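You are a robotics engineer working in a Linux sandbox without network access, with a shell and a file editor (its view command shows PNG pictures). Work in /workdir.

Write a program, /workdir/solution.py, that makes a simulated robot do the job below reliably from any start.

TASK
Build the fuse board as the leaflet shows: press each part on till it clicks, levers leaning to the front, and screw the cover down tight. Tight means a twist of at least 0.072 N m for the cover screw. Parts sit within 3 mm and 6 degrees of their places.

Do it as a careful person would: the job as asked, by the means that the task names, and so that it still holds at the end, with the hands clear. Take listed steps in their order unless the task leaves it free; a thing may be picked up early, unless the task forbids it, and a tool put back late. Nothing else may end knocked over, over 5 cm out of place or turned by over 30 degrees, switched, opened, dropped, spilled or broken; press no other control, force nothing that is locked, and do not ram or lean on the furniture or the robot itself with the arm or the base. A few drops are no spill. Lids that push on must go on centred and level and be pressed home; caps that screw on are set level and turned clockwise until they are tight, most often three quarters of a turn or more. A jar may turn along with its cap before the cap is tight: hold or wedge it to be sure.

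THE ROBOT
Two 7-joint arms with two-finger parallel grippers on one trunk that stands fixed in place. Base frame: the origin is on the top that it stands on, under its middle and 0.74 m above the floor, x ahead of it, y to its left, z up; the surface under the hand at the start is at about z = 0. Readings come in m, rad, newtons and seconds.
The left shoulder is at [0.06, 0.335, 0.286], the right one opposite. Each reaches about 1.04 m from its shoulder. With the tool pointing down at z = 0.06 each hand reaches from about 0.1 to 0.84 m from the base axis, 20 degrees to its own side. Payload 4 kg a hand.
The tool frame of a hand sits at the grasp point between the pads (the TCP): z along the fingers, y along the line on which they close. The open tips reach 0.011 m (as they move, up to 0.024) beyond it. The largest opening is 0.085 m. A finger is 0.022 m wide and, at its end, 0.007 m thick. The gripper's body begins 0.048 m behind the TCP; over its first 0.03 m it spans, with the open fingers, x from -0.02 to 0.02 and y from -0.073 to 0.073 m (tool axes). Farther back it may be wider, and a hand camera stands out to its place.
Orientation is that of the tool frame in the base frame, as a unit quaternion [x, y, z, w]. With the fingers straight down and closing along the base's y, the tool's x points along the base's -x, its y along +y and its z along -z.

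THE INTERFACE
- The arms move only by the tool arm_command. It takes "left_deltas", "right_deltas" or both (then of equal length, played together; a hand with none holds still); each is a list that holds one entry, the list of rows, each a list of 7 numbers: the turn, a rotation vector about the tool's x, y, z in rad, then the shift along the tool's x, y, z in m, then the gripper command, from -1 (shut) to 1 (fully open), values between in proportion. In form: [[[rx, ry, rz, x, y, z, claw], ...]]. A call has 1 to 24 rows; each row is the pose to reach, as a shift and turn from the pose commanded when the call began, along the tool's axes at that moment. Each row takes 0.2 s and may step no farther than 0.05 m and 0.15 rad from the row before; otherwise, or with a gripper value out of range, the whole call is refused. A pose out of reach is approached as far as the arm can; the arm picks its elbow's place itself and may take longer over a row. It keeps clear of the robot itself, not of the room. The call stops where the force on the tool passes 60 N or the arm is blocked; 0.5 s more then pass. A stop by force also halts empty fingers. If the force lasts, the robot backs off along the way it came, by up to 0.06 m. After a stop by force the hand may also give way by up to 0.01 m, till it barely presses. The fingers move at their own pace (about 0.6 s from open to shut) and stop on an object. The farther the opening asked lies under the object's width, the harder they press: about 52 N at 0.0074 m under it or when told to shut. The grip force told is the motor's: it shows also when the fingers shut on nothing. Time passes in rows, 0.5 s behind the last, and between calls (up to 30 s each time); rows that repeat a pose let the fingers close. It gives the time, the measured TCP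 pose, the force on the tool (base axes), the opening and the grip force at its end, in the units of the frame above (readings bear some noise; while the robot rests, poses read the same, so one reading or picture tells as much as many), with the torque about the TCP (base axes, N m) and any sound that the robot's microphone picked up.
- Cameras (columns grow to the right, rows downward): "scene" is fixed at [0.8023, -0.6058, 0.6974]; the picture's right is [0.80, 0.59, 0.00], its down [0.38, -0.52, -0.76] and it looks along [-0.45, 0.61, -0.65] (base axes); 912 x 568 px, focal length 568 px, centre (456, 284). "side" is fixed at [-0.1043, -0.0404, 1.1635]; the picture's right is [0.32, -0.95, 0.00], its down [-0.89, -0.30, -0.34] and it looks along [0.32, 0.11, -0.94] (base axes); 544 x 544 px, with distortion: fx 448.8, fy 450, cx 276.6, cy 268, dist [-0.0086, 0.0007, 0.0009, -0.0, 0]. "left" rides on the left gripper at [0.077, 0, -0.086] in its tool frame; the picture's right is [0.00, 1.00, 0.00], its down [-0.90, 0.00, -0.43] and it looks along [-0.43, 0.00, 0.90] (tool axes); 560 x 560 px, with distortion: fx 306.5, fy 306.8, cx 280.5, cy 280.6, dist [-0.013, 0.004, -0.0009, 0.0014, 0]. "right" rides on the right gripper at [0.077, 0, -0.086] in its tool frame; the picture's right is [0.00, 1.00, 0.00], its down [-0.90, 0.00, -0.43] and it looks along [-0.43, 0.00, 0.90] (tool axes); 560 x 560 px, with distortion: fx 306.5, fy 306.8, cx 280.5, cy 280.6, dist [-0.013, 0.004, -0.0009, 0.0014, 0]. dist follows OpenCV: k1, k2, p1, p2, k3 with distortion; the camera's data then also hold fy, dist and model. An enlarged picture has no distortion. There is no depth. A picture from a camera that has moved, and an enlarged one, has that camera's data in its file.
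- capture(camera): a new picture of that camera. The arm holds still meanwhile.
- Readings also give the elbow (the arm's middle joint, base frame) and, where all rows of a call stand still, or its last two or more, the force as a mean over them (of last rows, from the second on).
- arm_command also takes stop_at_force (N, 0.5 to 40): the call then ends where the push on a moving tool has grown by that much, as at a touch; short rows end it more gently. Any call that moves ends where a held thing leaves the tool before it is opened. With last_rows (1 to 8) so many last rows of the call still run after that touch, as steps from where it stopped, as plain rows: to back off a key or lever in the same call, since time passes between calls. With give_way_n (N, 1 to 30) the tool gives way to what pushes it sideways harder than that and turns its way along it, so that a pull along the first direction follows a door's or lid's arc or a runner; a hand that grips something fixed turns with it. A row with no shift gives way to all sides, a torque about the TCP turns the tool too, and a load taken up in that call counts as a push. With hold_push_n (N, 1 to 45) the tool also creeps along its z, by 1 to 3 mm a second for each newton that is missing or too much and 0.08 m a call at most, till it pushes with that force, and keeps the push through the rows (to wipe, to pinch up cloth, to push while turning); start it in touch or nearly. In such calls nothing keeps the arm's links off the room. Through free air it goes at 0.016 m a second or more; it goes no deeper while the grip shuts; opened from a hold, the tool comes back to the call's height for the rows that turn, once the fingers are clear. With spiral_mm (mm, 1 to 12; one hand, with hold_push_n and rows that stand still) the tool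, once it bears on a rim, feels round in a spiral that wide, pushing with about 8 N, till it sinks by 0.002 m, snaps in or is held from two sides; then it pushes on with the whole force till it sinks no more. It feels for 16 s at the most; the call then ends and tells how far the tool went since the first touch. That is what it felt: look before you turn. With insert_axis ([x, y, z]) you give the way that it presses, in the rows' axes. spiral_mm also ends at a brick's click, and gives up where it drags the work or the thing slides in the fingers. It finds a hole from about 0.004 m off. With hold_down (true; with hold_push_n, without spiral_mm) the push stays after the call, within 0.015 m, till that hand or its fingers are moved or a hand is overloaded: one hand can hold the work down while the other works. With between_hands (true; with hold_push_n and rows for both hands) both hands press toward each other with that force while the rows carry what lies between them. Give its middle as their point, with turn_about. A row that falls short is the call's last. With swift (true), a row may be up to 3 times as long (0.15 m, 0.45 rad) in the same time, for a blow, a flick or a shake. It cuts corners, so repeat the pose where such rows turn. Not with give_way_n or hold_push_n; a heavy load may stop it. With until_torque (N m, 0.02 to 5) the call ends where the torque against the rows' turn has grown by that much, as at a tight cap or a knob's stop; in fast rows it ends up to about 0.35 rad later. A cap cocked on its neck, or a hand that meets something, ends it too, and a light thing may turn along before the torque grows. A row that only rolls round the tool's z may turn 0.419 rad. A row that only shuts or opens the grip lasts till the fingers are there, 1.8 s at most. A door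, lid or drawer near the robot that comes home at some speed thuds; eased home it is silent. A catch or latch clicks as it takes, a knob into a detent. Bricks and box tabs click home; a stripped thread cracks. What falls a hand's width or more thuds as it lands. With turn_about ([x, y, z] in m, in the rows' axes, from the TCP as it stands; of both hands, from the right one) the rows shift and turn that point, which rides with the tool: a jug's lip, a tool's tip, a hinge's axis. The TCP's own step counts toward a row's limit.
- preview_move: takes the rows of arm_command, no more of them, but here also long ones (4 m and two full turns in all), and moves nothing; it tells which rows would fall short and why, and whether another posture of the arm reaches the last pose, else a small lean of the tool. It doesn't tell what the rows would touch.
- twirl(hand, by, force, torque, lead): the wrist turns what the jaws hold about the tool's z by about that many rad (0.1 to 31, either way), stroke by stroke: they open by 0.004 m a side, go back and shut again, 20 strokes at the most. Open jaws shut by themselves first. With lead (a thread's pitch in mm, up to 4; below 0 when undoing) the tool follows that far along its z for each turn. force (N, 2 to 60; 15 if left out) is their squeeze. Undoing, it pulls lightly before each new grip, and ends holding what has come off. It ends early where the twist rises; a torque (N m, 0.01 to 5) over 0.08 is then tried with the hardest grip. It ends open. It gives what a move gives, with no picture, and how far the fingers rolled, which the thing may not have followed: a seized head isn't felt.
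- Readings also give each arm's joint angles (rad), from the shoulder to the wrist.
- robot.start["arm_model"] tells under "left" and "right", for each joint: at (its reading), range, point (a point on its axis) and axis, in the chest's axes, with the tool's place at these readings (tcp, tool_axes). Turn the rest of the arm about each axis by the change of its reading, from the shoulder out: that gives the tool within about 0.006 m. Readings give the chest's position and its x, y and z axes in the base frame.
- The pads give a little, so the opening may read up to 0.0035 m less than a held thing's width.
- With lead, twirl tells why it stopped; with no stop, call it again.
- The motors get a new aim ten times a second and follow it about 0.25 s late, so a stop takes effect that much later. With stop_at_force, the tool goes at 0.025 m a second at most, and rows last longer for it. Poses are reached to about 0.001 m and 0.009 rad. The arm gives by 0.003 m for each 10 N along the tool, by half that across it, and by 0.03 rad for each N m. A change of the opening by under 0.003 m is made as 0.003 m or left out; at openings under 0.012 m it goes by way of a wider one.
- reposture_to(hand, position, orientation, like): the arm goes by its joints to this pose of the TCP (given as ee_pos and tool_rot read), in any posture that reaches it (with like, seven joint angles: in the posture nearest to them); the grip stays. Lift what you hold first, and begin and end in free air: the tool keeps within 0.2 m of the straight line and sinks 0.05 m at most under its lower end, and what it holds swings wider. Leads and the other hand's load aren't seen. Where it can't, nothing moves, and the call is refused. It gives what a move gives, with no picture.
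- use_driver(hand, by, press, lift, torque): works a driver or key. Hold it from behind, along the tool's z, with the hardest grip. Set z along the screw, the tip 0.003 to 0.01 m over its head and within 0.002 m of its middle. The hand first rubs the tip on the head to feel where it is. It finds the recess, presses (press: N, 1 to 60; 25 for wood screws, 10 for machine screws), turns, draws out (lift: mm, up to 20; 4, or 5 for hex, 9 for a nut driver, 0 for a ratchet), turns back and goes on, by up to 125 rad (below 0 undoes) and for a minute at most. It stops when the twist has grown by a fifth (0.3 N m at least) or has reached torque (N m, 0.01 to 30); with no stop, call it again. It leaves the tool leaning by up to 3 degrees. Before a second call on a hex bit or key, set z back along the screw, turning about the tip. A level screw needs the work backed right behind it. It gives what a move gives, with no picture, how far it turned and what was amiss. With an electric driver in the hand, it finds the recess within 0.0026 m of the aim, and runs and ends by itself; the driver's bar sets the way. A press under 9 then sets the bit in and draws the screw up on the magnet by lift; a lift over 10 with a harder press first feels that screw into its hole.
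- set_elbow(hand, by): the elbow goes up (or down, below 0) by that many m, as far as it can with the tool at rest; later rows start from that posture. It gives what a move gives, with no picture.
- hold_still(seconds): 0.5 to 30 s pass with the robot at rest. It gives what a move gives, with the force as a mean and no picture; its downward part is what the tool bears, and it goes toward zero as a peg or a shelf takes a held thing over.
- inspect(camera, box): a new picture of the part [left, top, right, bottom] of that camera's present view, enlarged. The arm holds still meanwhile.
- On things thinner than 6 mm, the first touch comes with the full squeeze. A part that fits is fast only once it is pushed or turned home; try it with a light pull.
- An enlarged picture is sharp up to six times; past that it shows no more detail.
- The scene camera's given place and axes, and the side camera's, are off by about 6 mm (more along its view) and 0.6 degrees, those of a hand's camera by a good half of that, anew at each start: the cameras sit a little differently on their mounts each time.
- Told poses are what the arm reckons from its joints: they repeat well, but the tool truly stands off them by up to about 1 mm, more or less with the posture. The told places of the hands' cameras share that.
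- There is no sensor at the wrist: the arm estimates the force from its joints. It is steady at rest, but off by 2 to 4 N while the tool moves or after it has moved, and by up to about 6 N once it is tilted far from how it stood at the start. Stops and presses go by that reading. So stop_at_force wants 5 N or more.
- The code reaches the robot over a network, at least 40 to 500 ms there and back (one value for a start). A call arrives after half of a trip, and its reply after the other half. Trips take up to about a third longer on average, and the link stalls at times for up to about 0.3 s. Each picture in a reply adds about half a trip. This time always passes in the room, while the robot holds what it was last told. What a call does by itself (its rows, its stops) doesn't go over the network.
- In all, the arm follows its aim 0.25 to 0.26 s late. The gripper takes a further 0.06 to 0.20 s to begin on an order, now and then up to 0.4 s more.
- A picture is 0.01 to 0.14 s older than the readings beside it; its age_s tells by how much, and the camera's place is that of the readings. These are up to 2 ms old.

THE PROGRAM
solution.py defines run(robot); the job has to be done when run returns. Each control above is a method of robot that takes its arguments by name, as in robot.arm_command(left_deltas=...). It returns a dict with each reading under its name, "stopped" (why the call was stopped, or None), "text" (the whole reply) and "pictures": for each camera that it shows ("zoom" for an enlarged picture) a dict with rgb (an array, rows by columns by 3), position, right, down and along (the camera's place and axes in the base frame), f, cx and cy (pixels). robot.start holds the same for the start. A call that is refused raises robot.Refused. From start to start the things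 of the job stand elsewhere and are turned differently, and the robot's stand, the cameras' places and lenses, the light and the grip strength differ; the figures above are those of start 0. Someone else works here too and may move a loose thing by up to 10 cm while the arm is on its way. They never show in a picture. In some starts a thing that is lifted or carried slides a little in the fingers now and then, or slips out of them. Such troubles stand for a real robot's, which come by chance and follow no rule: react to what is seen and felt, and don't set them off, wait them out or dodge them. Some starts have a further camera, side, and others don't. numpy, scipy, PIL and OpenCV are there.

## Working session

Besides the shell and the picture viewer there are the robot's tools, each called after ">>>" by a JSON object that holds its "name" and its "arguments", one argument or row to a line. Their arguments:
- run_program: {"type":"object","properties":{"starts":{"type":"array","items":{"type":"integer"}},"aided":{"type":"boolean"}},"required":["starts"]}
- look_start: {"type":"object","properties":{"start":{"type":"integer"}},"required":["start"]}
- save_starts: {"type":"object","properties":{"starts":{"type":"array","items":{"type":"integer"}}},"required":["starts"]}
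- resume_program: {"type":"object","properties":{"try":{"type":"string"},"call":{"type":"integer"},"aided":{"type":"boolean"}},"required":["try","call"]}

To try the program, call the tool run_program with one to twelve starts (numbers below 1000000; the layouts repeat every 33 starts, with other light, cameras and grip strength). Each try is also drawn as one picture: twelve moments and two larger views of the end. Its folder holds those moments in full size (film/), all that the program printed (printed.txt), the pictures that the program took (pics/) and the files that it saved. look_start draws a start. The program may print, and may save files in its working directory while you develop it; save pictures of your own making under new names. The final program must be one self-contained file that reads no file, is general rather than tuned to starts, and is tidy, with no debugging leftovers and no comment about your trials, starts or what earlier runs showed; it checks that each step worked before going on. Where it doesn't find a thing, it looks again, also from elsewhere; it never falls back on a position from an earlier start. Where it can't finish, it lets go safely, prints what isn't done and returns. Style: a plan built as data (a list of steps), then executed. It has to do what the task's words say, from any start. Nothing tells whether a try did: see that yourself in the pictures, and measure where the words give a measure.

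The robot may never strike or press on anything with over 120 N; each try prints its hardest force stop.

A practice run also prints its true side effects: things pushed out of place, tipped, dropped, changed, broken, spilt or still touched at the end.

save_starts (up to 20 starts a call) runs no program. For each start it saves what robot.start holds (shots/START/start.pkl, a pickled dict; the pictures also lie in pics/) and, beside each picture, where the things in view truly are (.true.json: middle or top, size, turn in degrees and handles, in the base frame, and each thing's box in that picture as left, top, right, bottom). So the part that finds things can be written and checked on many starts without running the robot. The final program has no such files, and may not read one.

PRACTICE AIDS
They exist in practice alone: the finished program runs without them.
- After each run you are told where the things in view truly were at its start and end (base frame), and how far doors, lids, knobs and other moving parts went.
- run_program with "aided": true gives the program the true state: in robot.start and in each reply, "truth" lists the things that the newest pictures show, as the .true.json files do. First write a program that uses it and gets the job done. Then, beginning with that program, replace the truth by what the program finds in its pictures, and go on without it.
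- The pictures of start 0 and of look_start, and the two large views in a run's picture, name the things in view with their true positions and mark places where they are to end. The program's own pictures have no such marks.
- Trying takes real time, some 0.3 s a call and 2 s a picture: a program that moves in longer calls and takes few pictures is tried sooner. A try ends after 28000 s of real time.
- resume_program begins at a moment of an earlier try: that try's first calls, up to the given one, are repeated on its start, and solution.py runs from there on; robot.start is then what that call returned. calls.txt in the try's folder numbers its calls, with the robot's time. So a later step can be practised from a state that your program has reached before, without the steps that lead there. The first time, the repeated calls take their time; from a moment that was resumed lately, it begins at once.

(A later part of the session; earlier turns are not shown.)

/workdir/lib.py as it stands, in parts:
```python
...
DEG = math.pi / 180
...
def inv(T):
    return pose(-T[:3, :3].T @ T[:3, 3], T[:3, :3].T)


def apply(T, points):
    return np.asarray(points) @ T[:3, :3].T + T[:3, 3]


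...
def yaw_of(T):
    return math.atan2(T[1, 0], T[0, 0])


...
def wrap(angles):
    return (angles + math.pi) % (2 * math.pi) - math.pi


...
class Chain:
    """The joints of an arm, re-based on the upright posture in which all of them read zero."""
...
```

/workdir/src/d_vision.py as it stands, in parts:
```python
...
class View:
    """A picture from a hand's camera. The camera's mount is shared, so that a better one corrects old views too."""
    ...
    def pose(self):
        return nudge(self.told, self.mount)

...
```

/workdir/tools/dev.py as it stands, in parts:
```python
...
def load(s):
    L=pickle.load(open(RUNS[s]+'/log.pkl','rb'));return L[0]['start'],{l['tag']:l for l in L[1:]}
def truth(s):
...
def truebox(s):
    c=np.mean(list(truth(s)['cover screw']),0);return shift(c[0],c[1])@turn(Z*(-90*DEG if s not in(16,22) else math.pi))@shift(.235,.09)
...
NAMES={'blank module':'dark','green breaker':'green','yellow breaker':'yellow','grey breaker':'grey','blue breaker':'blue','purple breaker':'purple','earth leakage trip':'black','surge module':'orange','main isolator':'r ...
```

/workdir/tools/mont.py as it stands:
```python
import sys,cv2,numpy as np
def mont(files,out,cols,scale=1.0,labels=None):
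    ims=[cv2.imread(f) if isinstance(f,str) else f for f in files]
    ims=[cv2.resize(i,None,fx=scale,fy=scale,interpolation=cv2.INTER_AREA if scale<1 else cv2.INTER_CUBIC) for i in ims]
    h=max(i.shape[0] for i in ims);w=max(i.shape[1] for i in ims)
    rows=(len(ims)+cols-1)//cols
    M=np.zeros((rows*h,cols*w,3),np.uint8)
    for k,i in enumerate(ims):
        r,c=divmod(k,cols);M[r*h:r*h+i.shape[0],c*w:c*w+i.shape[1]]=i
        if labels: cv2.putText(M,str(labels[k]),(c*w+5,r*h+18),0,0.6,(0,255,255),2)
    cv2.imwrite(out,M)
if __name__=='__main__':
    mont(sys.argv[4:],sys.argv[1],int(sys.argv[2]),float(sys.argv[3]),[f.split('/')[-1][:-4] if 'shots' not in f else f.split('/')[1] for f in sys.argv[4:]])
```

```bash
cd /workdir; cat src/d_vision.py src/d_vision_search.py
```

```text
# ---------------------------------------------------------------- pictures, and fitting shapes to them

EDGE_SLOPE = 0.04
MOUNT_SPREAD = np.array([2.5 * MM, 2.5 * MM, 4 * MM, 0.005, 0.005, 0.005])
ARM_SPREAD = np.array([0.4 * MM, 0.4 * MM, 0.4 * MM, 0.003, 0.003, 0.002])


class View:
    """A picture from a hand's camera. The camera's mount is shared, so that a better one corrects old views too."""

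    def __init__(self, picture, mount, robot=()):
        self.picture, self.mount = picture, mount
        axes = np.column_stack([picture[name] for name in ("right", "down", "along")])
        self.told = pose(picture["position"], Rotation.from_matrix(axes).as_matrix())
        self.focal = np.array([picture["f"], picture.get("fy", picture["f"])])
        self.centre = np.array([picture["cx"], picture["cy"]]) - 0.5
        self.size = np.array(picture["rgb"].shape[1::-1])
        self.shade = np.log(cv2.GaussianBlur(picture["rgb"].astype(np.float32), (0, 0), 0.7) + 12)
        self.robot = robot

    @property
    def pose(self):
        return nudge(self.told, self.mount)

    @cached_property
    def tints(self):
        return tints(self)

    def project(self, points):
        local = apply(inv(self.pose), points)
        flat = np.clip(local[..., :2] / np.maximum(local[..., 2:], 1e-3), -1.6, 1.6)
        k1, k2, p1, p2, _ = self.picture.get("dist", np.zeros(5))
        square = (flat ** 2).sum(-1, keepdims=True)
        flat = flat * (1 + k1 * square + k2 * square ** 2 + 2 * (flat @ (p2, p1))[..., None]) + square * (p2, p1)
        return self.centre + self.focal * flat

    def grain(self, point):
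        """The width of a pixel at a point."""
        return np.linalg.norm(point - self.told[:3, 3]) / self.focal[0]

    def shows(self, points, bodies=()):
        """Which points are in the picture and hidden neither by the robot nor by the given bodies."""
        uv, eye = self.project(points), self.pose[:3, 3]
        seen = ((uv > 3) & (uv < self.size - 4)).all(-1)
        for shape, T in (*self.robot, *bodies):
            if seen.any():
                local = apply(inv(T), np.vstack([eye, points[seen]]))
                seen[seen] = (1 - shape.cast(local[0], local[1:])[0]) * np.linalg.norm(local[1:] - local[0], axis=1) < 1.5 * MM
        return seen

    @staticmethod
    def read(image, uv):
        uv = uv.astype(np.float32)
        return cv2.remap(image, uv[..., 0], uv[..., 1], cv2.INTER_LINEAR, borderMode=cv2.BORDER_REPLICATE)

    def edges(self, shape, T, reach, bodies):
        """For points on the shape's outline: how a motion moves them across it, and the edges that lie within reach."""
        grain = self.grain(apply(T, shape.middle))
        points, along, weight = shape.outline(apply(inv(T), self.pose[:3, 3]), max(5 * grain, shape.radius / 40))
        points, along = apply(T, points), along @ T[:3, :3].T
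        seen = self.shows(points, bodies)
        if seen.sum() < 8:
            return None
        points, along = points[seen], along[seen]
        uv = self.project(points)
        motion = (self.project(points[:, None] + 1e-4 * np.eye(3)) - uv[:, None]) / 1e-4
        tangent = unit(np.einsum("ij,ijk->ik", along, motion))
        normal = tangent[:, ::-1] * (-1, 1)
        steps = np.arange(-(far := math.ceil(max(reach / grain, 1.5) + 1)), far + 0.1, 0.5)
        across = uv[:, None] + steps[:, None] * normal[:, None]
        profile = sum(self.read(self.shade, across + k * tangent[:, None]) for k in (-1.5, 0, 1.5)) / 3
        slope = np.linalg.norm(profile[:, 2:] - profile[:, :-2], axis=2)
        before, here, after = slope[:, :-2], slope[:, 1:-1], slope[:, 2:]
        peak = (here > before) & (here >= after)
        places = steps[2:-2] + np.where(peak, 0.25 * (before - after) / np.minimum(before - 2 * here + after, -1e-9), 0)
        strengths = peak * here ** 2 / (here ** 2 + EDGE_SLOPE ** 2)
        return points, np.einsum("ijk,ik->ij", motion, normal), places, strengths, weight[seen], np.full(len(uv), grain)


@dataclass
class Fit:
    pose: np.ndarray
    support: float = 0.0            # the share of the outline that has an edge under it
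    doubt: np.ndarray = None        # the covariance of the shift and turn in the frame of the fit


def fit(shape, guess, views, frame, spread, reaches, bodies=()):
    """Moves a shape till its outline lies on the edges in the views. spread: how far it may shift and turn in frame."""
    move, result = np.zeros(6), Fit(guess, 0.0, np.diag(np.square(spread)))
    for reach in reaches:
        found = [e for view in views if (e := view.edges(shape, result.pose, reach, bodies))]
        if not found:
            return Fit(result.pose, 0.0, result.doubt)
        width = max(e[2].shape[1] for e in found)
        points, across, weight, grain = (np.concatenate([e[i] for e in found]) for i in (0, 1, 4, 5))
        places, strengths = (np.vstack([np.pad(e[i], ((0, 0), (0, width - e[i].shape[1]))) for e in found]) for i in (2, 3))
        moved = nudge(frame, move * spread)
        across = across @ moved[:3, :3]
        J = np.hstack([across, np.cross(apply(inv(moved), points), across)]) * spread
        step = np.zeros(6)
        for share in (0.6, 0.5, 0.4, 0.3, 0.25, 0.2, 0.15, 0.1, 0.1):
            blur = np.maximum(share * reach / grain, 0.7)
            misses = places - (J @ step)[:, None]
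            pulls = strengths * np.exp(-0.5 * (misses / blur[:, None]) ** 2)
            scale = 0.25 * weight / (pulls.sum(1) + 0.15) / blur ** 2
            stiffness = J.T @ (J * (scale * pulls.sum(1))[:, None]) + np.eye(6)
            step += np.linalg.solve(stiffness, J.T @ (scale * (pulls * misses).sum(1)) - move - step)
        move += step
        tolerance = np.maximum(0.8, 0.3 * MM / grain)[:, None]
        result = Fit(nudge(frame, move * spread) @ inv(frame) @ guess,
                     np.average((strengths * np.exp(-0.5 * (misses / tolerance) ** 2)).max(1), weights=weight),
                     np.linalg.inv(stiffness) * np.outer(spread, spread))
    return result


def calibrate(box, sightings, mounts):
    """The place of the box and the cameras' mounts that agree best with all its sightings; mounts are changed in place."""
    def place(x):
        return box @ shift(x[0], x[1]) @ turn(Z * x[2])

    def misses(x):
        guessed = dict(zip(mounts, x[3:].reshape(-1, 6)))
        rows = [(x[3:].reshape(-1, 6) / MOUNT_SPREAD).ravel()]
        for side, told, seen, doubt in sightings:
            error = inv(place(x)) @ nudge(told, guessed[side]) @ seen
            rows.append(np.linalg.solve(np.linalg.cholesky(doubt + np.diag(ARM_SPREAD ** 2)), [*error[:3, 3], *rotvec(error)]))
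        return np.concatenate(rows)

    x = least_squares(misses, np.concatenate([np.zeros(3), *mounts.values()]), loss="soft_l1", f_scale=2, x_scale=1e-3).x
    for mount, better in zip(mounts.values(), x[3:].reshape(-1, 6)):
        mount[:] = better
    return place(x)


# ---------------------------------------------------------------- finding things on the bench

WOOD = np.array([0.17, -0.28])
HUES = {"blue": (-0.3, 0.52), "green": (-0.5, -0.46), "purple": (0.33, 0.55), "red": (0.75, -0.02), "orange": (0.56, -0.56),
        "yellow": (0.17, -0.95), "brass": (0.18, -0.7), "copper": (0.42, -0.48)}
SHADES = {"white": (0, 0, 0.2, 2), "paper": (0.03, -0.04, -0.3, 2), "grey": (0, 0, -0.15, 0.4), "steel": (0.03, -0.05, -0.1, 2),
          "dark": (0.02, -0.02, -2, -0.15), "black": (0.02, -0.02, -3, -0.45), "cream": (0.12, -0.28, 0.25, 2), "timber": (0.19, -0.32, 0, 0.5)}
BENCH = np.array([[-0.2, -0.75], [1.2, 0.9]])


def tints(view):
    """For each pixel its hue against a neutral grey, and its brightness against the wood around it."""
    hue, light = view.shade[..., [0, 2]] - view.shade[..., 1:2], view.shade.mean(2)
    wood = np.array([0.2, -0.33])
    for width in (0.09, 0.06, 0.04):
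        share = np.exp(-0.5 * ((hue[::4, ::4] - wood) ** 2).sum(2) / width ** 2) * (light[::4, ::4] > 4)
        wood = (np.tensordot(share, hue[::4, ::4], 2) + 50 * wood) / (share.sum() + 50)
    around = [cv2.GaussianBlur(share * weight, (0, 0), 7) + 0.02 * (share * weight).mean() + 1e-6 * guess
              for weight, guess in ((light[::4, ::4], light.mean()), (1, 1))]
    return np.dstack([hue - wood + WOOD, light - cv2.resize(around[0] / around[1], light.shape[::-1])]).astype(np.float32)


def likeness(tint, colour):
    """How much tints look like a colour, from 0 to 1."""
    if colour in HUES:
        hue = np.float32(HUES[colour])
        strength = np.clip(tint[..., :2] @ (hue / (hue @ hue)), 0.75, 2.5)
        miss = (tint[..., :2] - strength[..., None] * hue) / (0.14 * strength[..., None])
        return np.exp(-0.5 * (miss[..., 0] ** 2 + miss[..., 1] ** 2))
    red, blue, darkest, brightest = SHADES[colour]
    miss = ((tint[..., 0] - red) ** 2 + (tint[..., 1] - blue) ** 2) / 0.11 ** 2
    return np.exp(-0.5 * (miss + ((tint[..., 2] - np.clip(tint[..., 2], darkest, brightest)) / 0.13) ** 2))


class Template:
    """How a shape looks from above in one of its resting poses: spots of colour and bits of edge."""

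    def __init__(self, shape, rest):
        self.shape, self.rest = shape, rest
        self.cell = (2.5 if shape.radius < 0.08 else 4 if shape.radius < 0.2 else 8) * MM
        corners = apply(rest, shape.vertices)
        self.reach = np.linalg.norm(corners[:, :2], axis=1).max()
        ticks = np.arange(-self.reach, self.reach, self.cell / 2)
        eye, targets = apply(inv(rest), Z), apply(inv(rest), grid(ticks, ticks, [0]))
        depth, face = shape.cast(eye, targets)
        self.spots = {}
        for colour in sorted(set(shape.colours[face]) & {*HUES, *SHADES}):
            mask = ((shape.colours[face] == colour) & (shape.planes[face, :3] @ rest[2, :3] > 0.4)).reshape(len(ticks), -1)
            inward = cv2.distanceTransform(mask.astype(np.uint8), cv2.DIST_L2, 3).ravel()
            core = np.flatnonzero(inward >= max(min(2, inward.max()), 0.5))
            if len(core):
                core = np.random.default_rng(0).permutation(core)[:16]
                self.spots[colour] = eye + depth[core, None] * (targets[core] - eye)
        points, along, weight = shape.outline(eye, 2 * self.cell)
        along = along @ rest[:3, :3].T
        weight = np.cumsum(weight * np.linalg.norm(along[:, :2], axis=1))
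        picks = np.searchsorted(weight, np.linspace(0, weight[-1], 50)[1:-1])
        self.rim, self.slant = points[picks], np.arctan2(along[picks, 1], along[picks, 0])

    def tone(self, T, view, bodies):
        """For each colour, the likeness of the picture at its spots that show; and the share of them that do."""
        found, shown = {}, []
        for colour, spots in self.spots.items():
            seen = view.shows(spots := apply(T, spots), [(self.shape, T), *bodies])
            shown.append(seen.mean())
            if seen.any():
                found[colour] = likeness(view.read(view.tints, view.project(spots[seen])[None])[0], colour)
        return found, np.mean(shown)


class Plan:
    """A view redrawn from straight above, for any height over the bench."""

    def __init__(self, view, cell, area):
        ticks = [np.arange(low, high, 0.02) for low, high in area.T]
        seen = (points := grid(*ticks, [0.03]))[view.shows(points)]
        self.cell, self.layers, self.maps, self.view = cell, {}, {}, view
        self.corner = seen[:, :2].min(0) - 0.04 if len(seen) else area[0]
        self.size = ((seen[:, :2].max(0) + 0.04 - self.corner) / cell).astype(int) if len(seen) else np.array([2, 2])
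        blur = 0.3 * cell / view.grain(np.append(self.corner + self.size * cell / 2, 0))
        self.tints, self.shade = (cv2.GaussianBlur(image, (0, 0), blur) for image in (view.tints, view.shade))

    def layer(self, level):
        if level not in self.layers:
            coarse = self.size // 4 + 1
            points = grid(*(low + (np.arange(n) * 4 + 1.5) * self.cell for low, n in zip(self.corner, coarse)), [level * self.cell])
            uv, seen = (cv2.resize(values.reshape(*coarse, -1).astype(np.float32), None, fx=4, fy=4)[:self.size[0], :self.size[1]]
                        for values in (self.view.project(points), self.view.shows(points)))
            shade = self.view.read(self.shade, uv)
            dx, dy = (cv2.Sobel(shade, -1, *order, scale=1 / 8) for order in ((0, 1), (1, 0)))
            xx, yy, xy = (cv2.transform(a * b, np.ones((1, 3))) for a, b in ((dx, dx), (dy, dy), (dx, dy)))
            total = xx + yy + 4 * EDGE_SLOPE ** 2
            self.layers[level] = self.view.read(self.tints, uv), (yy - xx) / total, -2 * xy / total, seen > 0.9
        return self.layers[level]

    def evidence(self, level, feature, border):
        """A map, from 0 to 255, for a colour or for edges of one slant, given in eighths of a half turn."""
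        if (key := (level, feature, border)) not in self.maps:
            tint, straight, skew, seen = self.layer(level)
            value = likeness(tint, feature) if isinstance(feature, str) else \
                straight * math.cos(feature * math.pi / 4) + skew * math.sin(feature * math.pi / 4)
            self.maps[key] = np.pad((255 * np.where(seen, value, 0.25)).astype(np.int16), border, constant_values=64)
        return self.maps[key]

    def search(self, template, count):
        """The likeliest poses of a template."""
        border = 16 * math.ceil(template.reach / self.cell / 16 + 0.1)
        yaws = np.linspace(0, 2 * math.pi, 4 * math.ceil(template.reach / self.cell * 0.8), endpoint=False)

        def total(points, features, T):
            cells = np.round(apply(T, points) / self.cell).astype(int)
            added = np.zeros(self.size, np.int16)
            for (i, j, level), feature in zip(cells, features):
                added += self.evidence(level, feature, border)[border + i:, border + j:][:self.size[0], :self.size[1]]
            return added * np.float32(1 / 255 / len(cells))

        scores = []
        for yaw in yaws:
            T = turn(Z * yaw) @ template.rest
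            colour = sum(total(spots, itertools.repeat(colour), T) for colour, spots in template.spots.items())
            scores.append(colour / len(template.spots) + 1.5 * total(template.rim, np.round((template.slant + yaw) * 8 / math.pi).astype(int) % 8, T))
        scores, poses, clear = np.array(scores), [], max(3, int(0.3 * template.reach / self.cell))
        for _ in range(count):
            k, i, j = np.unravel_index(scores.argmax(), scores.shape)
            if scores[k, i, j] < 0.75:
                break
            poses.append(shift(*self.corner + self.cell * np.array([i, j])) @ turn(Z * yaws[k]) @ template.rest)
            scores[np.abs(wrap(yaws - yaws[k])) < 0.6, max(i - clear, 0):i + clear + 1, max(j - clear, 0):j + clear + 1] = 0
        return poses


@dataclass
class Sighting:
    grade: float
    pose: np.ndarray
    template: Template
    shown: float


def examine(template, guess, views, bodies, reach=4 * MM):
    """Fits a thing that rests on the bench to the views that show it, and grades how well they bear it out."""
    shown = [template.tone(guess, view, bodies)[1] for view in views]
    middle = apply(guess, template.shape.middle)
    ranks = np.argsort([-share ** 2 / view.grain(middle) for share, view in zip(shown, views)])[:3]
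    views = [views[i] for i in ranks if shown[i] > max(0.2, 0.6 * max(shown))]
    spread = np.array([reach, reach, 0, 0, 0, reach / template.shape.radius])
    result = fit(template.shape, guess, views, pose(middle), spread, (reach, reach / 2), bodies)
    tones = [template.tone(result.pose, view, bodies)[0] for view in views]
    means = [np.concatenate(values).mean() for colour in template.spots if (values := [t[colour] for t in tones if colour in t])]
    tone = math.exp(np.mean(np.log(np.add(means, 0.03)))) if means else 0.0
    return Sighting(result.support * math.sqrt(tone), result.pose, template, max(shown))
```

```bash
cd /workdir; cat tools/dev.py tools/build.py tmp/det.py; echo ------; cat tmp/e4.py; echo -----; cat tools/explib.py tools/explib2.py; cat tmp/gt.py
```

```text
import sys,os,pickle,json,glob,time
sys.path[:0]=['/workdir','/workdir/tools']
os.environ['OMP_NUM_THREADS']=os.environ['OPENBLAS_NUM_THREADS']='1'
os.system('python /workdir/tools/build.py')
from lib import *
from mont import mont
np.set_printoptions(precision=2,suppress=True,linewidth=180)
RUNS={int(d.split('start')[1]):d for d in glob.glob('/workdir/runs/01[78]_start*')}
def load(s):
    L=pickle.load(open(RUNS[s]+'/log.pkl','rb'));return L[0]['start'],{l['tag']:l for l in L[1:]}
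def truth(s):
    th={}
    ts=[t for f in glob.glob(f'/workdir/shots/{s}/pics/*.true.json') for t in json.load(open(f))['things']]
    if s in RUNS: ts+=[t for l in load(s)[1].values() for t in l['truth']]
    for t in ts:
        n=t['name']
        if n=='leaflet' and t['centre'][0]>0.8: continue
        if n=='cover screw': th.setdefault(n,{})[tuple(t['centre'])]=t
        else: th[n]=t
    return th
def draw(v,bodies,scale=1,crop=None,bodies2=()):
    im=cv2.resize(v.picture['rgb'][:,:,::-1].copy(),None,fx=scale,fy=scale,interpolation=cv2.INTER_CUBIC)
    for bs,col in ((bodies,(255,0,255)),(bodies2,(255,255,0))):
      for S,T in bs:
        P=S.outline(apply(inv(T),v.pose[:3,3]),max(0.0005,v.grain(apply(T,S.middle))*3/scale))[0]
        if not len(P): continue
        for u,w in (v.project(apply(T,P))+0.5)*scale-0.5:
            if abs(u)<5000 and abs(w)<5000: cv2.circle(im,(int(u*16),int(w*16)),8,col,-1,cv2.LINE_AA,4)
    if crop is not None:
        P,h=crop;u,w=((v.project(np.asarray(P))+0.5)*scale).astype(int);im=cv2.copyMakeBorder(im,h,h,h,h,0)
        u=np.clip(u,0,560*scale);w=np.clip(w,0,560*scale);im=im[w:w+2*h,u:u+2*h].copy()
    return im
def xyz(T): return np.r_[T[:3,3]*1000,yaw_of(T)/DEG]
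def truebox(s):
    c=np.mean(list(truth(s)['cover screw']),0);return shift(c[0],c[1])@turn(Z*(-90*DEG if s not in(16,22) else math.pi))@shift(.235,.09)
FING=Shape([block('',both(16),(k*42,k*75),(-90,12)) for k in(-1,1)]+[block('',both(37),both(37),(-100,-48))])
def views(s,tags=None):
    box,M=pickle.load(open('/workdir/tmp/CAL.pkl','rb'))[s];st,L=load(s)
    return box,{t:View(l['pic'],M[l['side']].copy(),[(FING,pose(l['p'],l['R']))]) for t,l in L.items() if tags is None or t in tags}
NAMES={'blank module':'dark','green breaker':'green','yellow breaker':'yellow','grey breaker':'grey','blue breaker':'blue','purple breaker':'purple','earth leakage trip':'black','surge module':'orange','main isolator':'red'}
import glob,sys
src=''.join(open(f).read() for f in sorted(glob.glob('/workdir/src/*.py')))
open('/workdir/lib.py','w').write(src)
if len(sys.argv)>1: open('/workdir/solution.py','w').write(src+''.join(open(f).read() for f in sys.argv[1:] if f!='final'))
import sys;sys.path[:0]=['/workdir/tools','/workdir/tmp']
from dev import *
from gt import SH
def rests(n):
    S=SH[n]
    if n in NAMES: return [np.eye(4)]+([shift(z=S.high[0])@turn(k*Y*90*DEG)@shift(z=-.041) for k in(-1,1)] if S.high[0]>.01 else [])
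    if 'terminal' in n: return [shift(z=.008)@turn(X*90*DEG)@shift(z=-.0122)]
    if 'driver' in n: return [shift(z=.0115)@turn(-Y*86*DEG)@shift(z=-.102)]
    if n=='leaflet': return [shift(y=-.095)]
    return [np.eye(4)]
t=time.time();TP={n:[Template(SH[n],r) for r in rests(n)] for n in SH};print('templates',time.time()-t)
GT=pickle.load(open('tmp/GT.pkl','rb'))
if __name__=='__main__':
  for s in map(int,sys.argv[1:]):
    box,V=views(s,('l1','r1','r2','l3','l2','l4'));G=GT[s];H={n:[] for n in SH};t=time.time();ts=0
    for v in V.values():
        v.robot.append((mast_shape(),np.eye(4)));plans={}
        for n in SH:
            for tp in TP[n]:
                t0=time.time();pl=plans.setdefault(tp.cell,None) or Plan(v,tp.cell,BENCH);plans[tp.cell]=pl
                ps=pl.search(tp,3);ts+=time.time()-t0
                H[n]+=[examine(tp,p,list(V.values()),(),2*tp.cell) for p in ps]
    out=[]
    for n in SH:
        mid=lambda T:apply(T,SH[n].middle)
        h=sorted(H[n],key=lambda h:-h.grade)
        if not h: out.append(f'{n}: NONE');continue
        b=h[0];d=np.linalg.norm(mid(b.pose)-mid(G[n]))*1e3;a=gap(b.pose,G[n])[1]/DEG
        flip=max([x.grade for x in h if np.linalg.norm(mid(x.pose)-mid(b.pose))<.02 and gap(x.pose,b.pose)[1]>.5]+[0])
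        oth=max([x.grade for x in h if np.linalg.norm(mid(x.pose)-mid(b.pose))>.02]+[0])
        out.append(f"{n[:9]}:{b.grade:.2f}/{flip:.2f}/{oth:.2f}"+(f' d{d:.0f}!' if d>4 else '')+(f' a{a:.0f}' if a>4 and not(n in NAMES and b.template.rest[2,2]<.5) and n!='holder' else ''))
    print(s,'t %.0f search %.0f'%(time.time()-t,ts),' | '.join(out),flush=True)
------
def eyepose(eye,target,heading):
    d=unit(np.array(target,float)-eye);x=np.array([math.cos(heading),math.sin(heading),0]);y=unit(np.cross(d,x));
    return pose(eye,np.c_[np.cross(y,d),y,d])@turn(Y*8*DEG)@pose(-CAMP)
def route(c,q,G):
    Q,C=c.postures(G[None]);C=C[0]+0.1*((Q[0]-q)**2).sum(1)
    for k in np.argsort(C)[:6]:
        if not np.isfinite(C[k]): break
        qq=c.settle(Q[0,k],G);D=c.tool(q+np.linspace(0,1,200)[:,None]*(qq-q))
        P=[D[0]]
        for a,b in zip(D[1:],D[2:]):
            d,r=gap(P[-1],b)
            if d>0.046 or r>0.14: P.append(a)
        P=np.array(P[1:]+[G]);F=c.follow(q,P)
        if F is not None and P[:,2,3].min()>min(G[2,3],D[0,2,3])-0.03: return P,F
    return None,None
def goto(A,G):
    P,F=route(chain(A),A.q,G)
    if P is None: print('no route');jgo(A,G[:3,3],G[:3,:3]);return
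    for i in range(0,len(P),24):
        A.sync();o=A.rows([(T[:3,3],T[:3,:3],A.g) for T in P[i:i+24]])
        if o['stopped'] or 'reach' in o['text']: brief(o)
VIEWS=[('L',(.40,.56,.52),(.22,.52,0),30,'l1'),('R',(.38,-.13,.52),(.2,-.13,0),20,'r1'),('R',(.47,-.25,.52),(.48,-.25,0),10,'r2'),('R',(.36,-.16,.33),(.28,-.16,0),25,'rc'),('R',(.42,-.45,.52),(.3,-.35,0),-15,'r3'),
 ('L',(.46,.42,.52),(.47,.42,0),10,'l2'),('L',(.40,.13,.52),(.24,.13,0),-25,'l3'),('L',(.39,.13,.31),(.31,.13,0),-25,'lc'),('L',(.55,.08,.56),(.78,0,0),-20,'l4')]
def run(robot):
    t=time.time();L=Arm(robot,'left');R=Arm(robot,'right');LOG.append(dict(tag='start',start={k:v for k,v in robot.start.items() if k!='pictures'}))
    for A in (L,R):
        o=A.go([A.p[0],A.p[1],0.44],w=0);o=A.go(w=0);print('grip',o[A.side+'_gripper_force'],o[A.side+'_opening']);A.go(w=0.085)
    for a,eye,tg,h,tag in VIEWS:
        A=L if a=='L' else R
        goto(A,eyepose(np.array(eye),tg,h*DEG));snap(A,tag);LOG[-1]['qs']=dict(left=A.o['left_joint angles'],right=A.o['right_joint angles'])
    savelog();print('wall',t,time.time(),'sim',A.o['time_s'])
-----
import numpy as np, math, pickle, json
from scipy.spatial.transform import Rotation as Rot
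np.set_printoptions(precision=4, suppress=True, linewidth=160)
def Rz(a): return Rot.from_rotvec([0,0,a]).as_matrix()
def rv(v): return Rot.from_rotvec(v).as_matrix()
DOWN=np.diag([-1.,1,-1])
class Arm:
    def __init__(s,robot,side):
        s.r=robot;s.side=side;s.take(robot.start);s.sync();s.g=s.op/0.085*2-1; s.g=min(1,s.g)
    def take(s,o):
        s.o=o;s.mp=np.array(o[s.side+'_ee_pos']);s.mR=Rot.from_quat(o[s.side+'_tool_rot']).as_matrix()
        s.F=np.array(o[s.side+'_ft_force']);s.T=np.array(o[s.side+'_wrist_torque']);s.op=o[s.side+'_opening'];s.q=np.array(o[s.side+'_joint angles'])
    def sync(s): s.p=s.mp.copy();s.R=s.mR.copy()
    def rows(s,poses,**kw):
        rows=[list(Rot.from_matrix(s.R.T@R).as_rotvec())+list(s.R.T@(p-s.p))+[g] for p,R,g in poses]
        o=s.r.arm_command(**{s.side+'_deltas':[[[float(x) for x in r] for r in rows]]},**kw)
        s.take(o)
        s.p,s.R,s.g=poses[-1]
        if o['stopped'] or kw.get('hold_push_n'): s.sync()
        return o
    def go(s,p=None,R=None,w=None,step=0.04,astep=0.13,**kw):
        p=s.p if p is None else np.array(p,float);R=s.R if R is None else R
        g=s.g if w is None else w/0.085*2-1
        p0,R0=s.p,s.R;d=Rot.from_matrix(R0.T@R).as_rotvec()
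        n=max(1,math.ceil(np.linalg.norm(p-p0)/step),math.ceil(np.linalg.norm(d)/astep))
        P=[(p0+(p-p0)*k/n,R0@rv(d*k/n),g) for k in range(1,n+1)]
        for i in range(0,n,24):
            o=s.rows(P[i:i+24],**kw)
            if o['stopped']: print('STOP',o['stopped']);break
        return o
    def rep(s,tag=''):
        print(tag,s.side,'p',s.mp,'err',(s.mp-s.p)*1000,'rerr',Rot.from_matrix(s.mR@s.R.T).as_rotvec(),'F',s.F,'T',s.T,'op',s.op,'q',s.q,'t',s.o['time_s'])
def thing(o,name):
    return [t for t in o['truth'] if t['name']==name]
def proj(pic,P):
    d=np.asarray(P,float)-pic['position']
    x=d@pic['right']/(d@pic['along']);y=d@pic['down']/(d@pic['along'])
    return np.array([pic['cx']+pic['f']*x,pic['cy']+pic.get('fy',pic['f'])*y])
def zoom(robot,pic,cam,P,half):
    u,v=proj(pic,P);b=[u-half,v-half,u+half,v+half]
    H,W=pic['rgb'].shape[:2]
    b=[max(0,b[0]),max(0,b[1]),min(W,b[2]),min(H,b[3])]
    return robot.inspect(camera=cam,box=[int(round(x)) for x in b])['pictures']['zoom']
CAMP=np.array([0.077,0,-0.086])
def viewpose(target,dist,tilt,az,yaw):
    """tool z leans by tilt toward azimuth az; camera is dist from target, which lies 12 deg off tool z"""
    R=rv(np.array([math.sin(az),-math.cos(az),0])*tilt)@Rz(yaw)@DOWN
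    d=R@np.array([-math.sin(0.17),0,math.cos(0.17)])
    return np.asarray(target)-d*dist-R@CAMP,R
def rep_to(A,p,R,like=None):
    kw={} if like is None else {'like':[float(x) for x in like]}
    o=A.r.reposture_to(hand=A.side,position=[float(x) for x in p],orientation=[float(x) for x in Rot.from_matrix(R).as_quat()],**kw)
    A.take(o);A.p=np.array(p,float);A.R=R.copy()
    if o['stopped']: print('STOP',o['stopped']);A.sync()
    return o
LOG=[]
def snap(A,tag,box=None):
    if box is None: o=A.r.capture(camera=A.side);pic=o['pictures'][A.side]
    else: o=A.r.inspect(camera=A.side,box=[int(round(b)) for b in box]);pic=o['pictures']['zoom']
    LOG.append(dict(tag=tag,side=A.side,pic=pic,p=A.mp.copy(),R=A.mR.copy(),q=A.q.copy(),op=A.op,box=box,truth=o.get('truth')))
    return pic
def savelog(): pickle.dump(LOG,open('log.pkl','wb'))
def zbox(pic,P,half):
    u,v=proj(pic,P);u=min(max(u,half),560-half);v=min(max(v,half),560-half)
    return [u-half,v-half,u+half,v+half]
def brief(o):
    keep=[l for l in o['text'].split('\n') if not any(l.startswith(k) for k in ('left_','right_','chest','time_s','left joints','right joints'))]
    print('   >>',o['stopped'],keep,[k for k in o if k not in ('stopped','text','truth','pictures') and not k.startswith(('left','right','chest','time'))])
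def tr(robot,*names,cam='side'):
    o=robot.capture(camera=cam)
    print('   truth',[(t['name'],t['centre'],t['yaw'],t['tilt']) for t in o['truth'] if t['name'] in names])
import time
def chain(A):
    if not hasattr(A,'c'):
        o=pickle.load(open('/workdir/shots/0/start.pkl','rb')) if 'arm_model' not in A.r.start else A.r.start
        A.c=Chain(o['arm_model'][A.side],pose(o['chest position'],np.array(o['chest axes']).T))
    return A.c
def jgo(A,p,R):
    c=chain(A);G=pose(p,R);Q,C=c.postures(G[None]);C=C[0]+0.02*((Q[0]-A.q)**2).sum(1);k=np.argmin(C);assert np.isfinite(C[k]),'unreachable'
    q=c.settle(Q[0,k],G);t=time.time();t0=A.o['time_s']
    o=rep_to(A,p,R,q);print('jgo',q,'dq',A.q-q,'sim %.1f real %.1f'%(o['time_s']-t0,time.time()-t));return o
# fitted ground truth poses for the dataset
import sys;sys.path.insert(0,'/workdir/tools')
from dev import *
SH={n:module_shape(c) for n,c in NAMES.items()}
SH.update({'green terminal bar':bar_shape('green'),'blue terminal bar':bar_shape('blue'),'busbar':busbar_shape(),'fuse board cover':cover_shape(),'green screwdriver':driver_shape(),'leaflet':leaflet_shape(),'holder':holder_shape(),'box':box_shape()})
if __name__=='__main__':
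  GT={}
  for s in sorted(RUNS):
    box,V=views(s);th=truth(s);G={'box':box}
    c=np.mean(list(th.pop('cover screw')),0);th['holder']=dict(centre=c,yaw=yaw_of(box)/DEG,tilt=0)
    for n,t in th.items():
        at=shift(*t['centre'][:2])@turn(Z*t['yaw']*DEG);S=SH[n]
        if n in NAMES and t['tilt']>40: gs=[shift(*t['centre'][:2])@turn(Z*a*DEG)@shift(z=S.high[0])@turn(k*Y*90*DEG)@shift(z=-.041) for a in np.arange(4)*90+t['yaw'] for k in(-1,1)]
        elif 'terminal' in n: gs=[at@shift(z=.008)@turn(k*X*90*DEG)@shift(z=-.0122) for k in(-1,1)]
        elif n=='leaflet': gs=[at@shift(y=-.095)]
        elif 'driver' in n: gs=[at@shift(z=.0115)@turn(-Y*86*DEG)@shift(z=-.102)]
        else: gs=[at]
        vs=[v for v in V.values() if v.shows(apply(gs[0],S.vertices)).mean()>(.8 if n!='leaflet' else .2)]
        if not vs: print(s,n,'unseen');G[n]=gs[0];continue
        fs=[fit(S,g,vs,shift(*t['centre']),np.array([.002,.002,0,0,0,.05]),(.004,.003)) for g in gs];f=max(fs,key=lambda f:f.support);G[n]=f.pose
        if f.support<.6 or len(fs)>1 and sorted(x.support for x in fs)[-2]>f.support-.02: print(s,n,len(vs),np.sort([x.support for x in fs])[::-1][:3])
    GT[s]=G
  pickle.dump(GT,open('tmp/GT.pkl','wb'))
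```

View /workdir/start0/pics/000_scene.png

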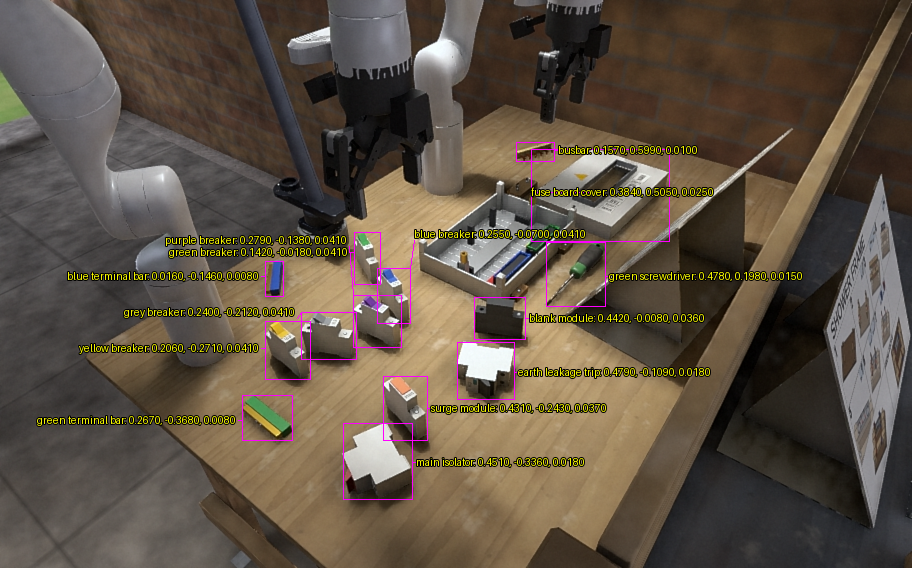

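```bash
cd /workdir; cat > tmp/lay.py <<'E'
import sys;sys.path[:0]=['/workdir/tools','/workdir/tmp']
from dev import *
import matplotlib
E
python -c "import matplotlib" 2>&1; cat > tmp/lay.py <<'E'
import sys;sys.path[:0]=['/workdir/tools','/workdir/tmp']
from dev import *
allp=[]
for s in range(33):
    th=truth(s)
    miss=[n for n in list(NAMES)+['green terminal bar','blue terminal bar','busbar','fuse board cover','green screwdriver','leaflet','cover screw'] if n not in th]
    if 'cover screw' in miss: print(s,'miss',miss);continue
    B=truebox(s);P={n:apply(inv(B),t['centre']) for n,t in th.items() if n!='cover screw'}
    allp+=[p for n,p in P.items() if n!='leaflet']
    f=lambda n:(np.round(P[n][:2]*1000).astype(int).tolist(),int(wrap(th[n]['yaw']*DEG-yaw_of(B))/DEG)) if n in P else None
    print(s,np.round(B[:2,3],2),'cov',f('fuse board cover'),'bus',f('busbar'),'drv',f('green screwdriver'),'leaf',f('leaflet'),miss if miss else '')
allp=np.array(allp);print(allp.min(0),allp.max(0))
t=truth(0);print({k:v for k,v in t['leaflet'].items()});print(t['green screwdriver'])
E
python tmp/lay.py; ls shots/0/pics shots/16/pics
```

```text
Traceback (most recent call last):
  File "<string>", line 1, in <module>
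    import matplotlib
ModuleNotFoundError: No module named 'matplotlib'
0 [0.32 0.19] cov ([-320, 69], 178) bus ([-414, -158], -22) drv ([-13, 163], 0) leaf ([-102, 320], -6) 
1 [0.32 0.09] cov ([-306, 47], 0) bus ([-123, -217], 130) drv ([67, 190], -4) leaf ([-8, 335], 0) 
2 [ 0.32 -0.01] cov ([-349, 96], -2) bus ([-173, -209], -124) drv ([9, 174], -11) leaf ([45, 338], -2) 
3 miss ['cover screw']
4 [0.32 0.19] cov ([-334, 79], 6) bus ([-255, -195], 158) drv ([-51, 151], -4) leaf ([51, 314], 0) 
5 miss ['cover screw']
6 [0.32 0.09] cov ([-325, 68], 0) bus ([-360, -100], -148) drv ([-22, 192], -4) leaf ([47, 334], 0) 
7 [0.32 0.09] cov ([-306, 90], 3) bus ([-428, -179], 153) drv None leaf ([-62, 316], 0) ['green screwdriver']
8 [0.32 0.09] cov ([-315, 80], 0) bus ([-374, -100], 99) drv None leaf ([-1, 310], 0) ['green screwdriver']
9 [0.32 0.09] cov ([-304, 60], -6) bus ([-64, -207], 0) drv None leaf ([-2, 321], 0) ['green screwdriver']
10 [0.26 0.14] cov ([-349, 94], -3) bus ([-311, -236], 12) drv ([31, 172], -9) leaf ([14, 342], 0) 
11 [0.32 0.19] cov ([-309, 70], 11) bus ([-318, -177], -24) drv ([35, 163], -6) leaf None ['leaflet']
12 [0.32 0.19] cov ([-368, 71], 4) bus ([-393, -168], 90) drv ([28, 152], -3) leaf None ['leaflet']
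13 [0.26 0.24] cov ([-353, 50], -2) bus ([-415, -270], -180) drv ([15, 162], -8) leaf ([-109, 313], 0) 
14 [0.32 0.19] cov ([-348, 138], 99) bus ([-362, -184], 173) drv ([31, 173], 4) leaf ([0, 314], 0) 
15 [0.32 0.19] cov ([-350, 81], 0) bus ([-404, -101], 85) drv ([-30, 162], -2) leaf None ['leaflet']
16 [ 0.59 -0.02] cov ([-317, 100], 0) bus ([-387, -43], 179) drv ([-39, 169], -6) leaf ([13, 327], 0) 
17 [0.26 0.14] cov ([-346, 62], 0) bus ([-270, -316], 83) drv ([26, 152], -3) leaf ([57, 323], -6) 
18 miss ['cover screw']
19 [0.32 0.19] cov ([-342, 62], 6) bus ([-278, -274], -180) drv ([-22, 160], -4) leaf ([0, 342], -2) 
20 miss ['cover screw']
21 [0.26 0.14] cov ([-329, 53], 2) bus ([-322, -164], 122) drv None leaf ([-19, 317], 0) ['green screwdriver']
22 [ 0.59 -0.02] cov ([-346, 82], -7) bus ([-297, -222], -129) drv ([-58, 166], 9) leaf ([-1, 332], -2) 
23 [0.32 0.19] cov ([-302, 65], 0) bus ([-296, -231], -65) drv ([71, 174], 3) leaf None ['leaflet']
24 miss ['cover screw']
25 [0.32 0.19] cov ([-348, 81], 4) bus ([-286, -190], -111) drv None leaf ([14, 321], 0) ['green screwdriver']
26 miss ['cover screw']
27 [0.32 0.19] cov ([-366, 77], -171) bus ([-66, -155], 178) drv ([-55, 176], 0) leaf ([-31, 316], 2) 
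28 miss ['cover screw']
29 miss ['cover screw']
30 [0.26 0.24] cov ([-350, 48], 2) bus ([-230, -192], 175) drv ([77, 162], 2) leaf ([-56, 310], 0) 
31 [0.26 0.24] cov ([-335, 43], 0) bus ([-194, -288], -176) drv ([-59, 158], 0) leaf ([40, 340], 2) 
32 miss ['cover screw']
[-0.43 -0.32  0.01] [0.55 0.33 0.04]
{'name': 'leaflet', 'centre': [0.635, 0.287, 0.133], 'size': [0.42, 0.193, 0.265], 'yaw': -97.0, 'tilt': 0, 'foot_top_z': [0.0, 0.265]}
{'name': 'green screwdriver', 'centre': [0.478, 0.198, 0.015], 'size': [0.204, 0.034, 0.031], 'yaw': -91.0, 'tilt': 0, 'foot_top_z': [0.0, 0.031], 'handles': [[0.479, 0.254, 0.015]]}
shots/0/pics:
000_left.json
000_left.png
000_left.true.json
000_right.json
000_right.png
000_right.true.json
000_scene.json
000_scene.png
000_scene.true.json
000_side.json
000_side.png
000_side.true.json

shots/16/pics:
000_left.json
000_left.png
000_left.true.json
000_right.json
000_right.png
000_right.true.json
000_scene.json
000_scene.png
000_scene.true.json
000_side.json
000_side.png
000_side.true.json
```

```bash
cd /workdir; python - <<'E'
import cv2,numpy as np
a=[cv2.resize(cv2.imread(f'shots/{s}/pics/000_scene.png'),None,fx=.7,fy=.7) for s in (2,16,13,22)]
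cv2.imwrite('tmp/m.png',np.vstack([np.hstack(a[:2]),np.hstack(a[2:])]))
E
```

```text
(no output)
```

View /workdir/tmp/m.png

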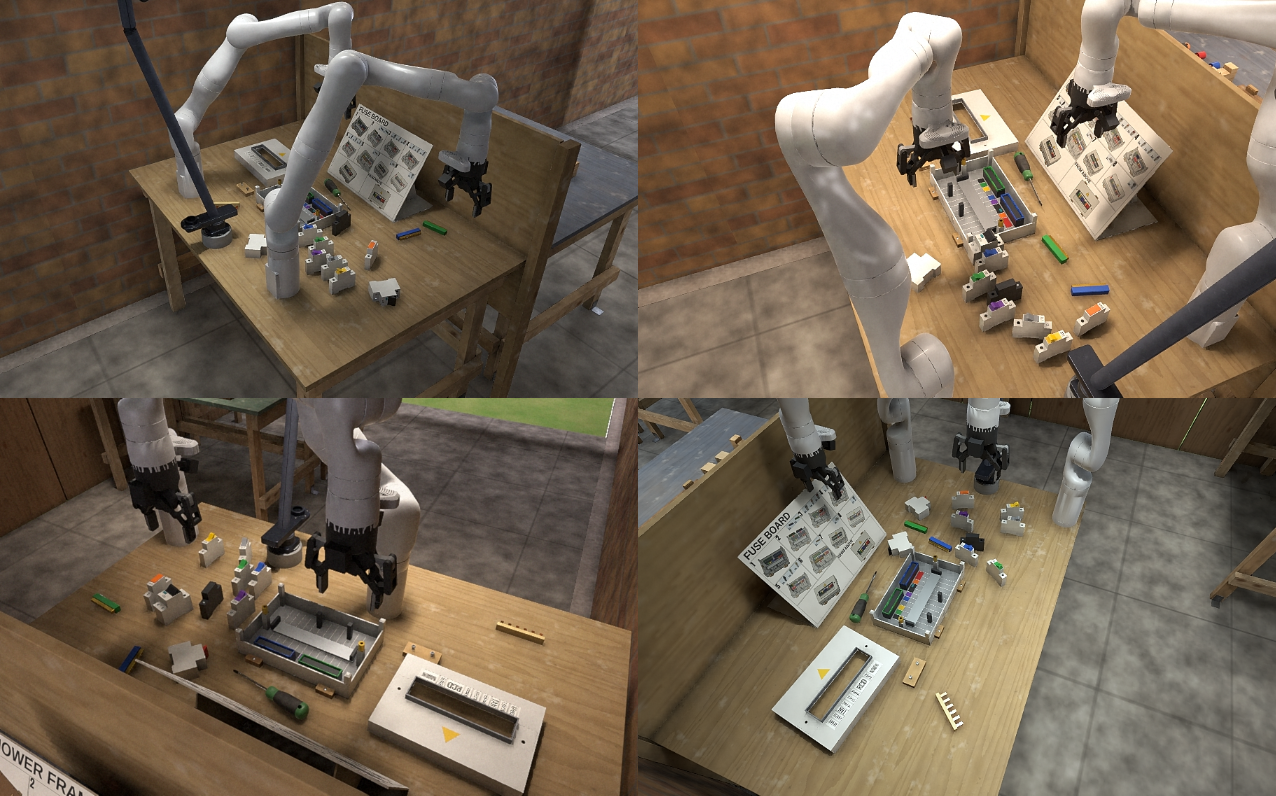

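```bash
cd /workdir; cat > tmp/c.py <<'E'
import sys;sys.path[:0]=['/workdir/tools','/workdir/tmp']
from dev import *
for s in (0,1,2,5,9,16):
    o=pickle.load(open(f'shots/{s}/start.pkl','rb'))
    for side in ('left','right'):
        p=o['pictures'][side];T=pose(o[side+'_ee_pos'],Rotation.from_quat(o[side+'_tool_rot']).as_matrix());v=View(p,np.zeros(6));C=inv(T)@v.told
        print(s,side,C[:3,3]*1000,C[:3,2],p['f'],p['rgb'].shape,end=' | ')
    print()
print(o.keys());print({k:v for k,v in p.items() if k!='rgb'});print(o['left_tool_rot'],o['left_ee_pos'],o['left_joint angles'])
c=Chain(o['arm_model']['left'],pose(o['chest position'],np.array(o['chest axes']).T));print(c.points*1000,c.tip,c.shoulder)
E
python tmp/c.py; ls runs | tail -50 | tr '\n' ' '; head -30 runs/016_start0/calls.txt | cut -c1-200; ls runs/016_start0/pics | head
```

```text
0 left [ 76.73   0.66 -85.55] [-0.43 -0.    0.9 ] 306.5 (560, 560, 3) | 0 right [ 76.33  -1.3  -86.95] [-0.43  0.    0.9 ] 306.5 (560, 560, 3) | 
1 left [ 76.4    0.98 -85.  ] [-0.43 -0.    0.9 ] 306.5 (560, 560, 3) | 1 right [ 77.   -2.2 -87.1] [-0.43 -0.    0.9 ] 306.5 (560, 560, 3) | 
2 left [ 76.53  -1.23 -85.26] [-0.43  0.    0.9 ] 306.5 (560, 560, 3) | 2 right [ 77.23   1.7  -87.35] [-0.43 -0.    0.9 ] 306.5 (560, 560, 3) | 
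5 left [ 76.9    1.23 -85.1 ] [-0.43  0.    0.9 ] 306.5 (560, 560, 3) | 5 right [ 76.4  -2.  -87.4] [-0.43  0.    0.9 ] 306.5 (560, 560, 3) | 
9 left [ 76.4  -0.7 -85.3] [-0.43  0.    0.9 ] 306.5 (560, 560, 3) | 9 right [ 78.    1.2 -87. ] [-0.43 -0.    0.9 ] 306.5 (560, 560, 3) | 
16 left [ 76.13   0.53 -85.15] [-0.43 -0.    0.9 ] 306.5 (560, 560, 3) | 16 right [ 77.5  -1.5 -87.1] [-0.43 -0.    0.9 ] 306.5 (560, 560, 3) | 
dict_keys(['stopped', 'text', 'time_s', 'left_ee_pos', 'left_tool_rot', 'left_ft_force', 'left_wrist_torque', 'left_opening', 'left_gripper_force', 'left_joint angles', 'left_elbow', 'right_ee_pos', 'right_tool_rot', 'right_ft_force', 'right_wrist_torque', 'right_opening', 'right_gripper_force', 'right_joint angles', 'right_elbow', 'chest position', 'chest axes', 'pictures', 'arm_model'])
{'position': array([ 0.35, -0.17,  0.41]), 'right': array([ 0.,  1., -0.]), 'down': array([ 0.9 , -0.  ,  0.43]), 'along': array([ 0.43, -0.  , -0.9 ]), 'f': 306.5, 'cx': 280.5, 'cy': 280.6, 'fy': 306.8, 'dist': array([-0.01,  0.  , -0.  ,  0.  ,  0.  ]), 'model': 'radial', 'age_s': 0.041}
[0.0, 1.0, -0.001, 0.001] [0.4286, 0.1666, 0.3254] [-0.279, 0.372, -0.991, 1.517, 0.314, 1.421, 2.414]
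[[  59.8   330.    157.6 ]
 [  59.79  335.41  285.9 ]
 [  59.79  341.73  496.34]
 [  59.78  335.35  706.73]
 [  59.77  329.01  915.15]
 [  59.74  328.84 1021.07]
 [  59.71  328.69 1188.57]] [[-1.    0.   -0.    0.06]
 [-0.   -1.    0.    0.33]
 [-0.    0.    1.    1.33]
 [ 0.    0.    0.    1.  ]] [0.06 0.33 0.29]
003_start0 004_start0 005_start0 006_start0 007_start0 008_start0 009_start0 010_start0 011_start0 012_start0 013_start0 014_start0 015_start0 016_start0 017_start0 017_start1 017_start16 018_start10 018_start13 018_start14 018_start17 018_start19 018_start2 018_start22 018_start27 018_start30 018_start31 018_start4 018_start6 019_start14 019_start19 019_start30 1 7.8 s reposture_to
2 9.3 s arm_command
3 10.3 s arm_command
4 10.6 s capture
5 12.1 s arm_command
6 13.8 s arm_command
7 14.0 s capture
8 26.6 s reposture_to
9 34.3 s reposture_to
10 35.8 s arm_command
11 36.1 s capture
12 37.4 s arm_command
13 37.6 s capture
14 38.7 s arm_command
15 39.0 s capture
16 39.5 s capture
17 40.8 s arm_command
18 42.1 s arm_command
19 43.5 s arm_command
20 43.8 s capture
21 51.3 s reposture_to
22 60.2 s reposture_to
23 61.3 s arm_command
24 62.3 s arm_command
25 62.5 s capture
26 63.6 s arm_command
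27 64.6 s arm_command
28 65.6 s arm_command
29 66.6 s arm_command
30 67.5 s arm_command
000_left.json
000_left.png
000_right.json
000_right.png
000_scene.json
000_scene.png
000_side.json
000_side.png
005_right.json
005_right.png
```

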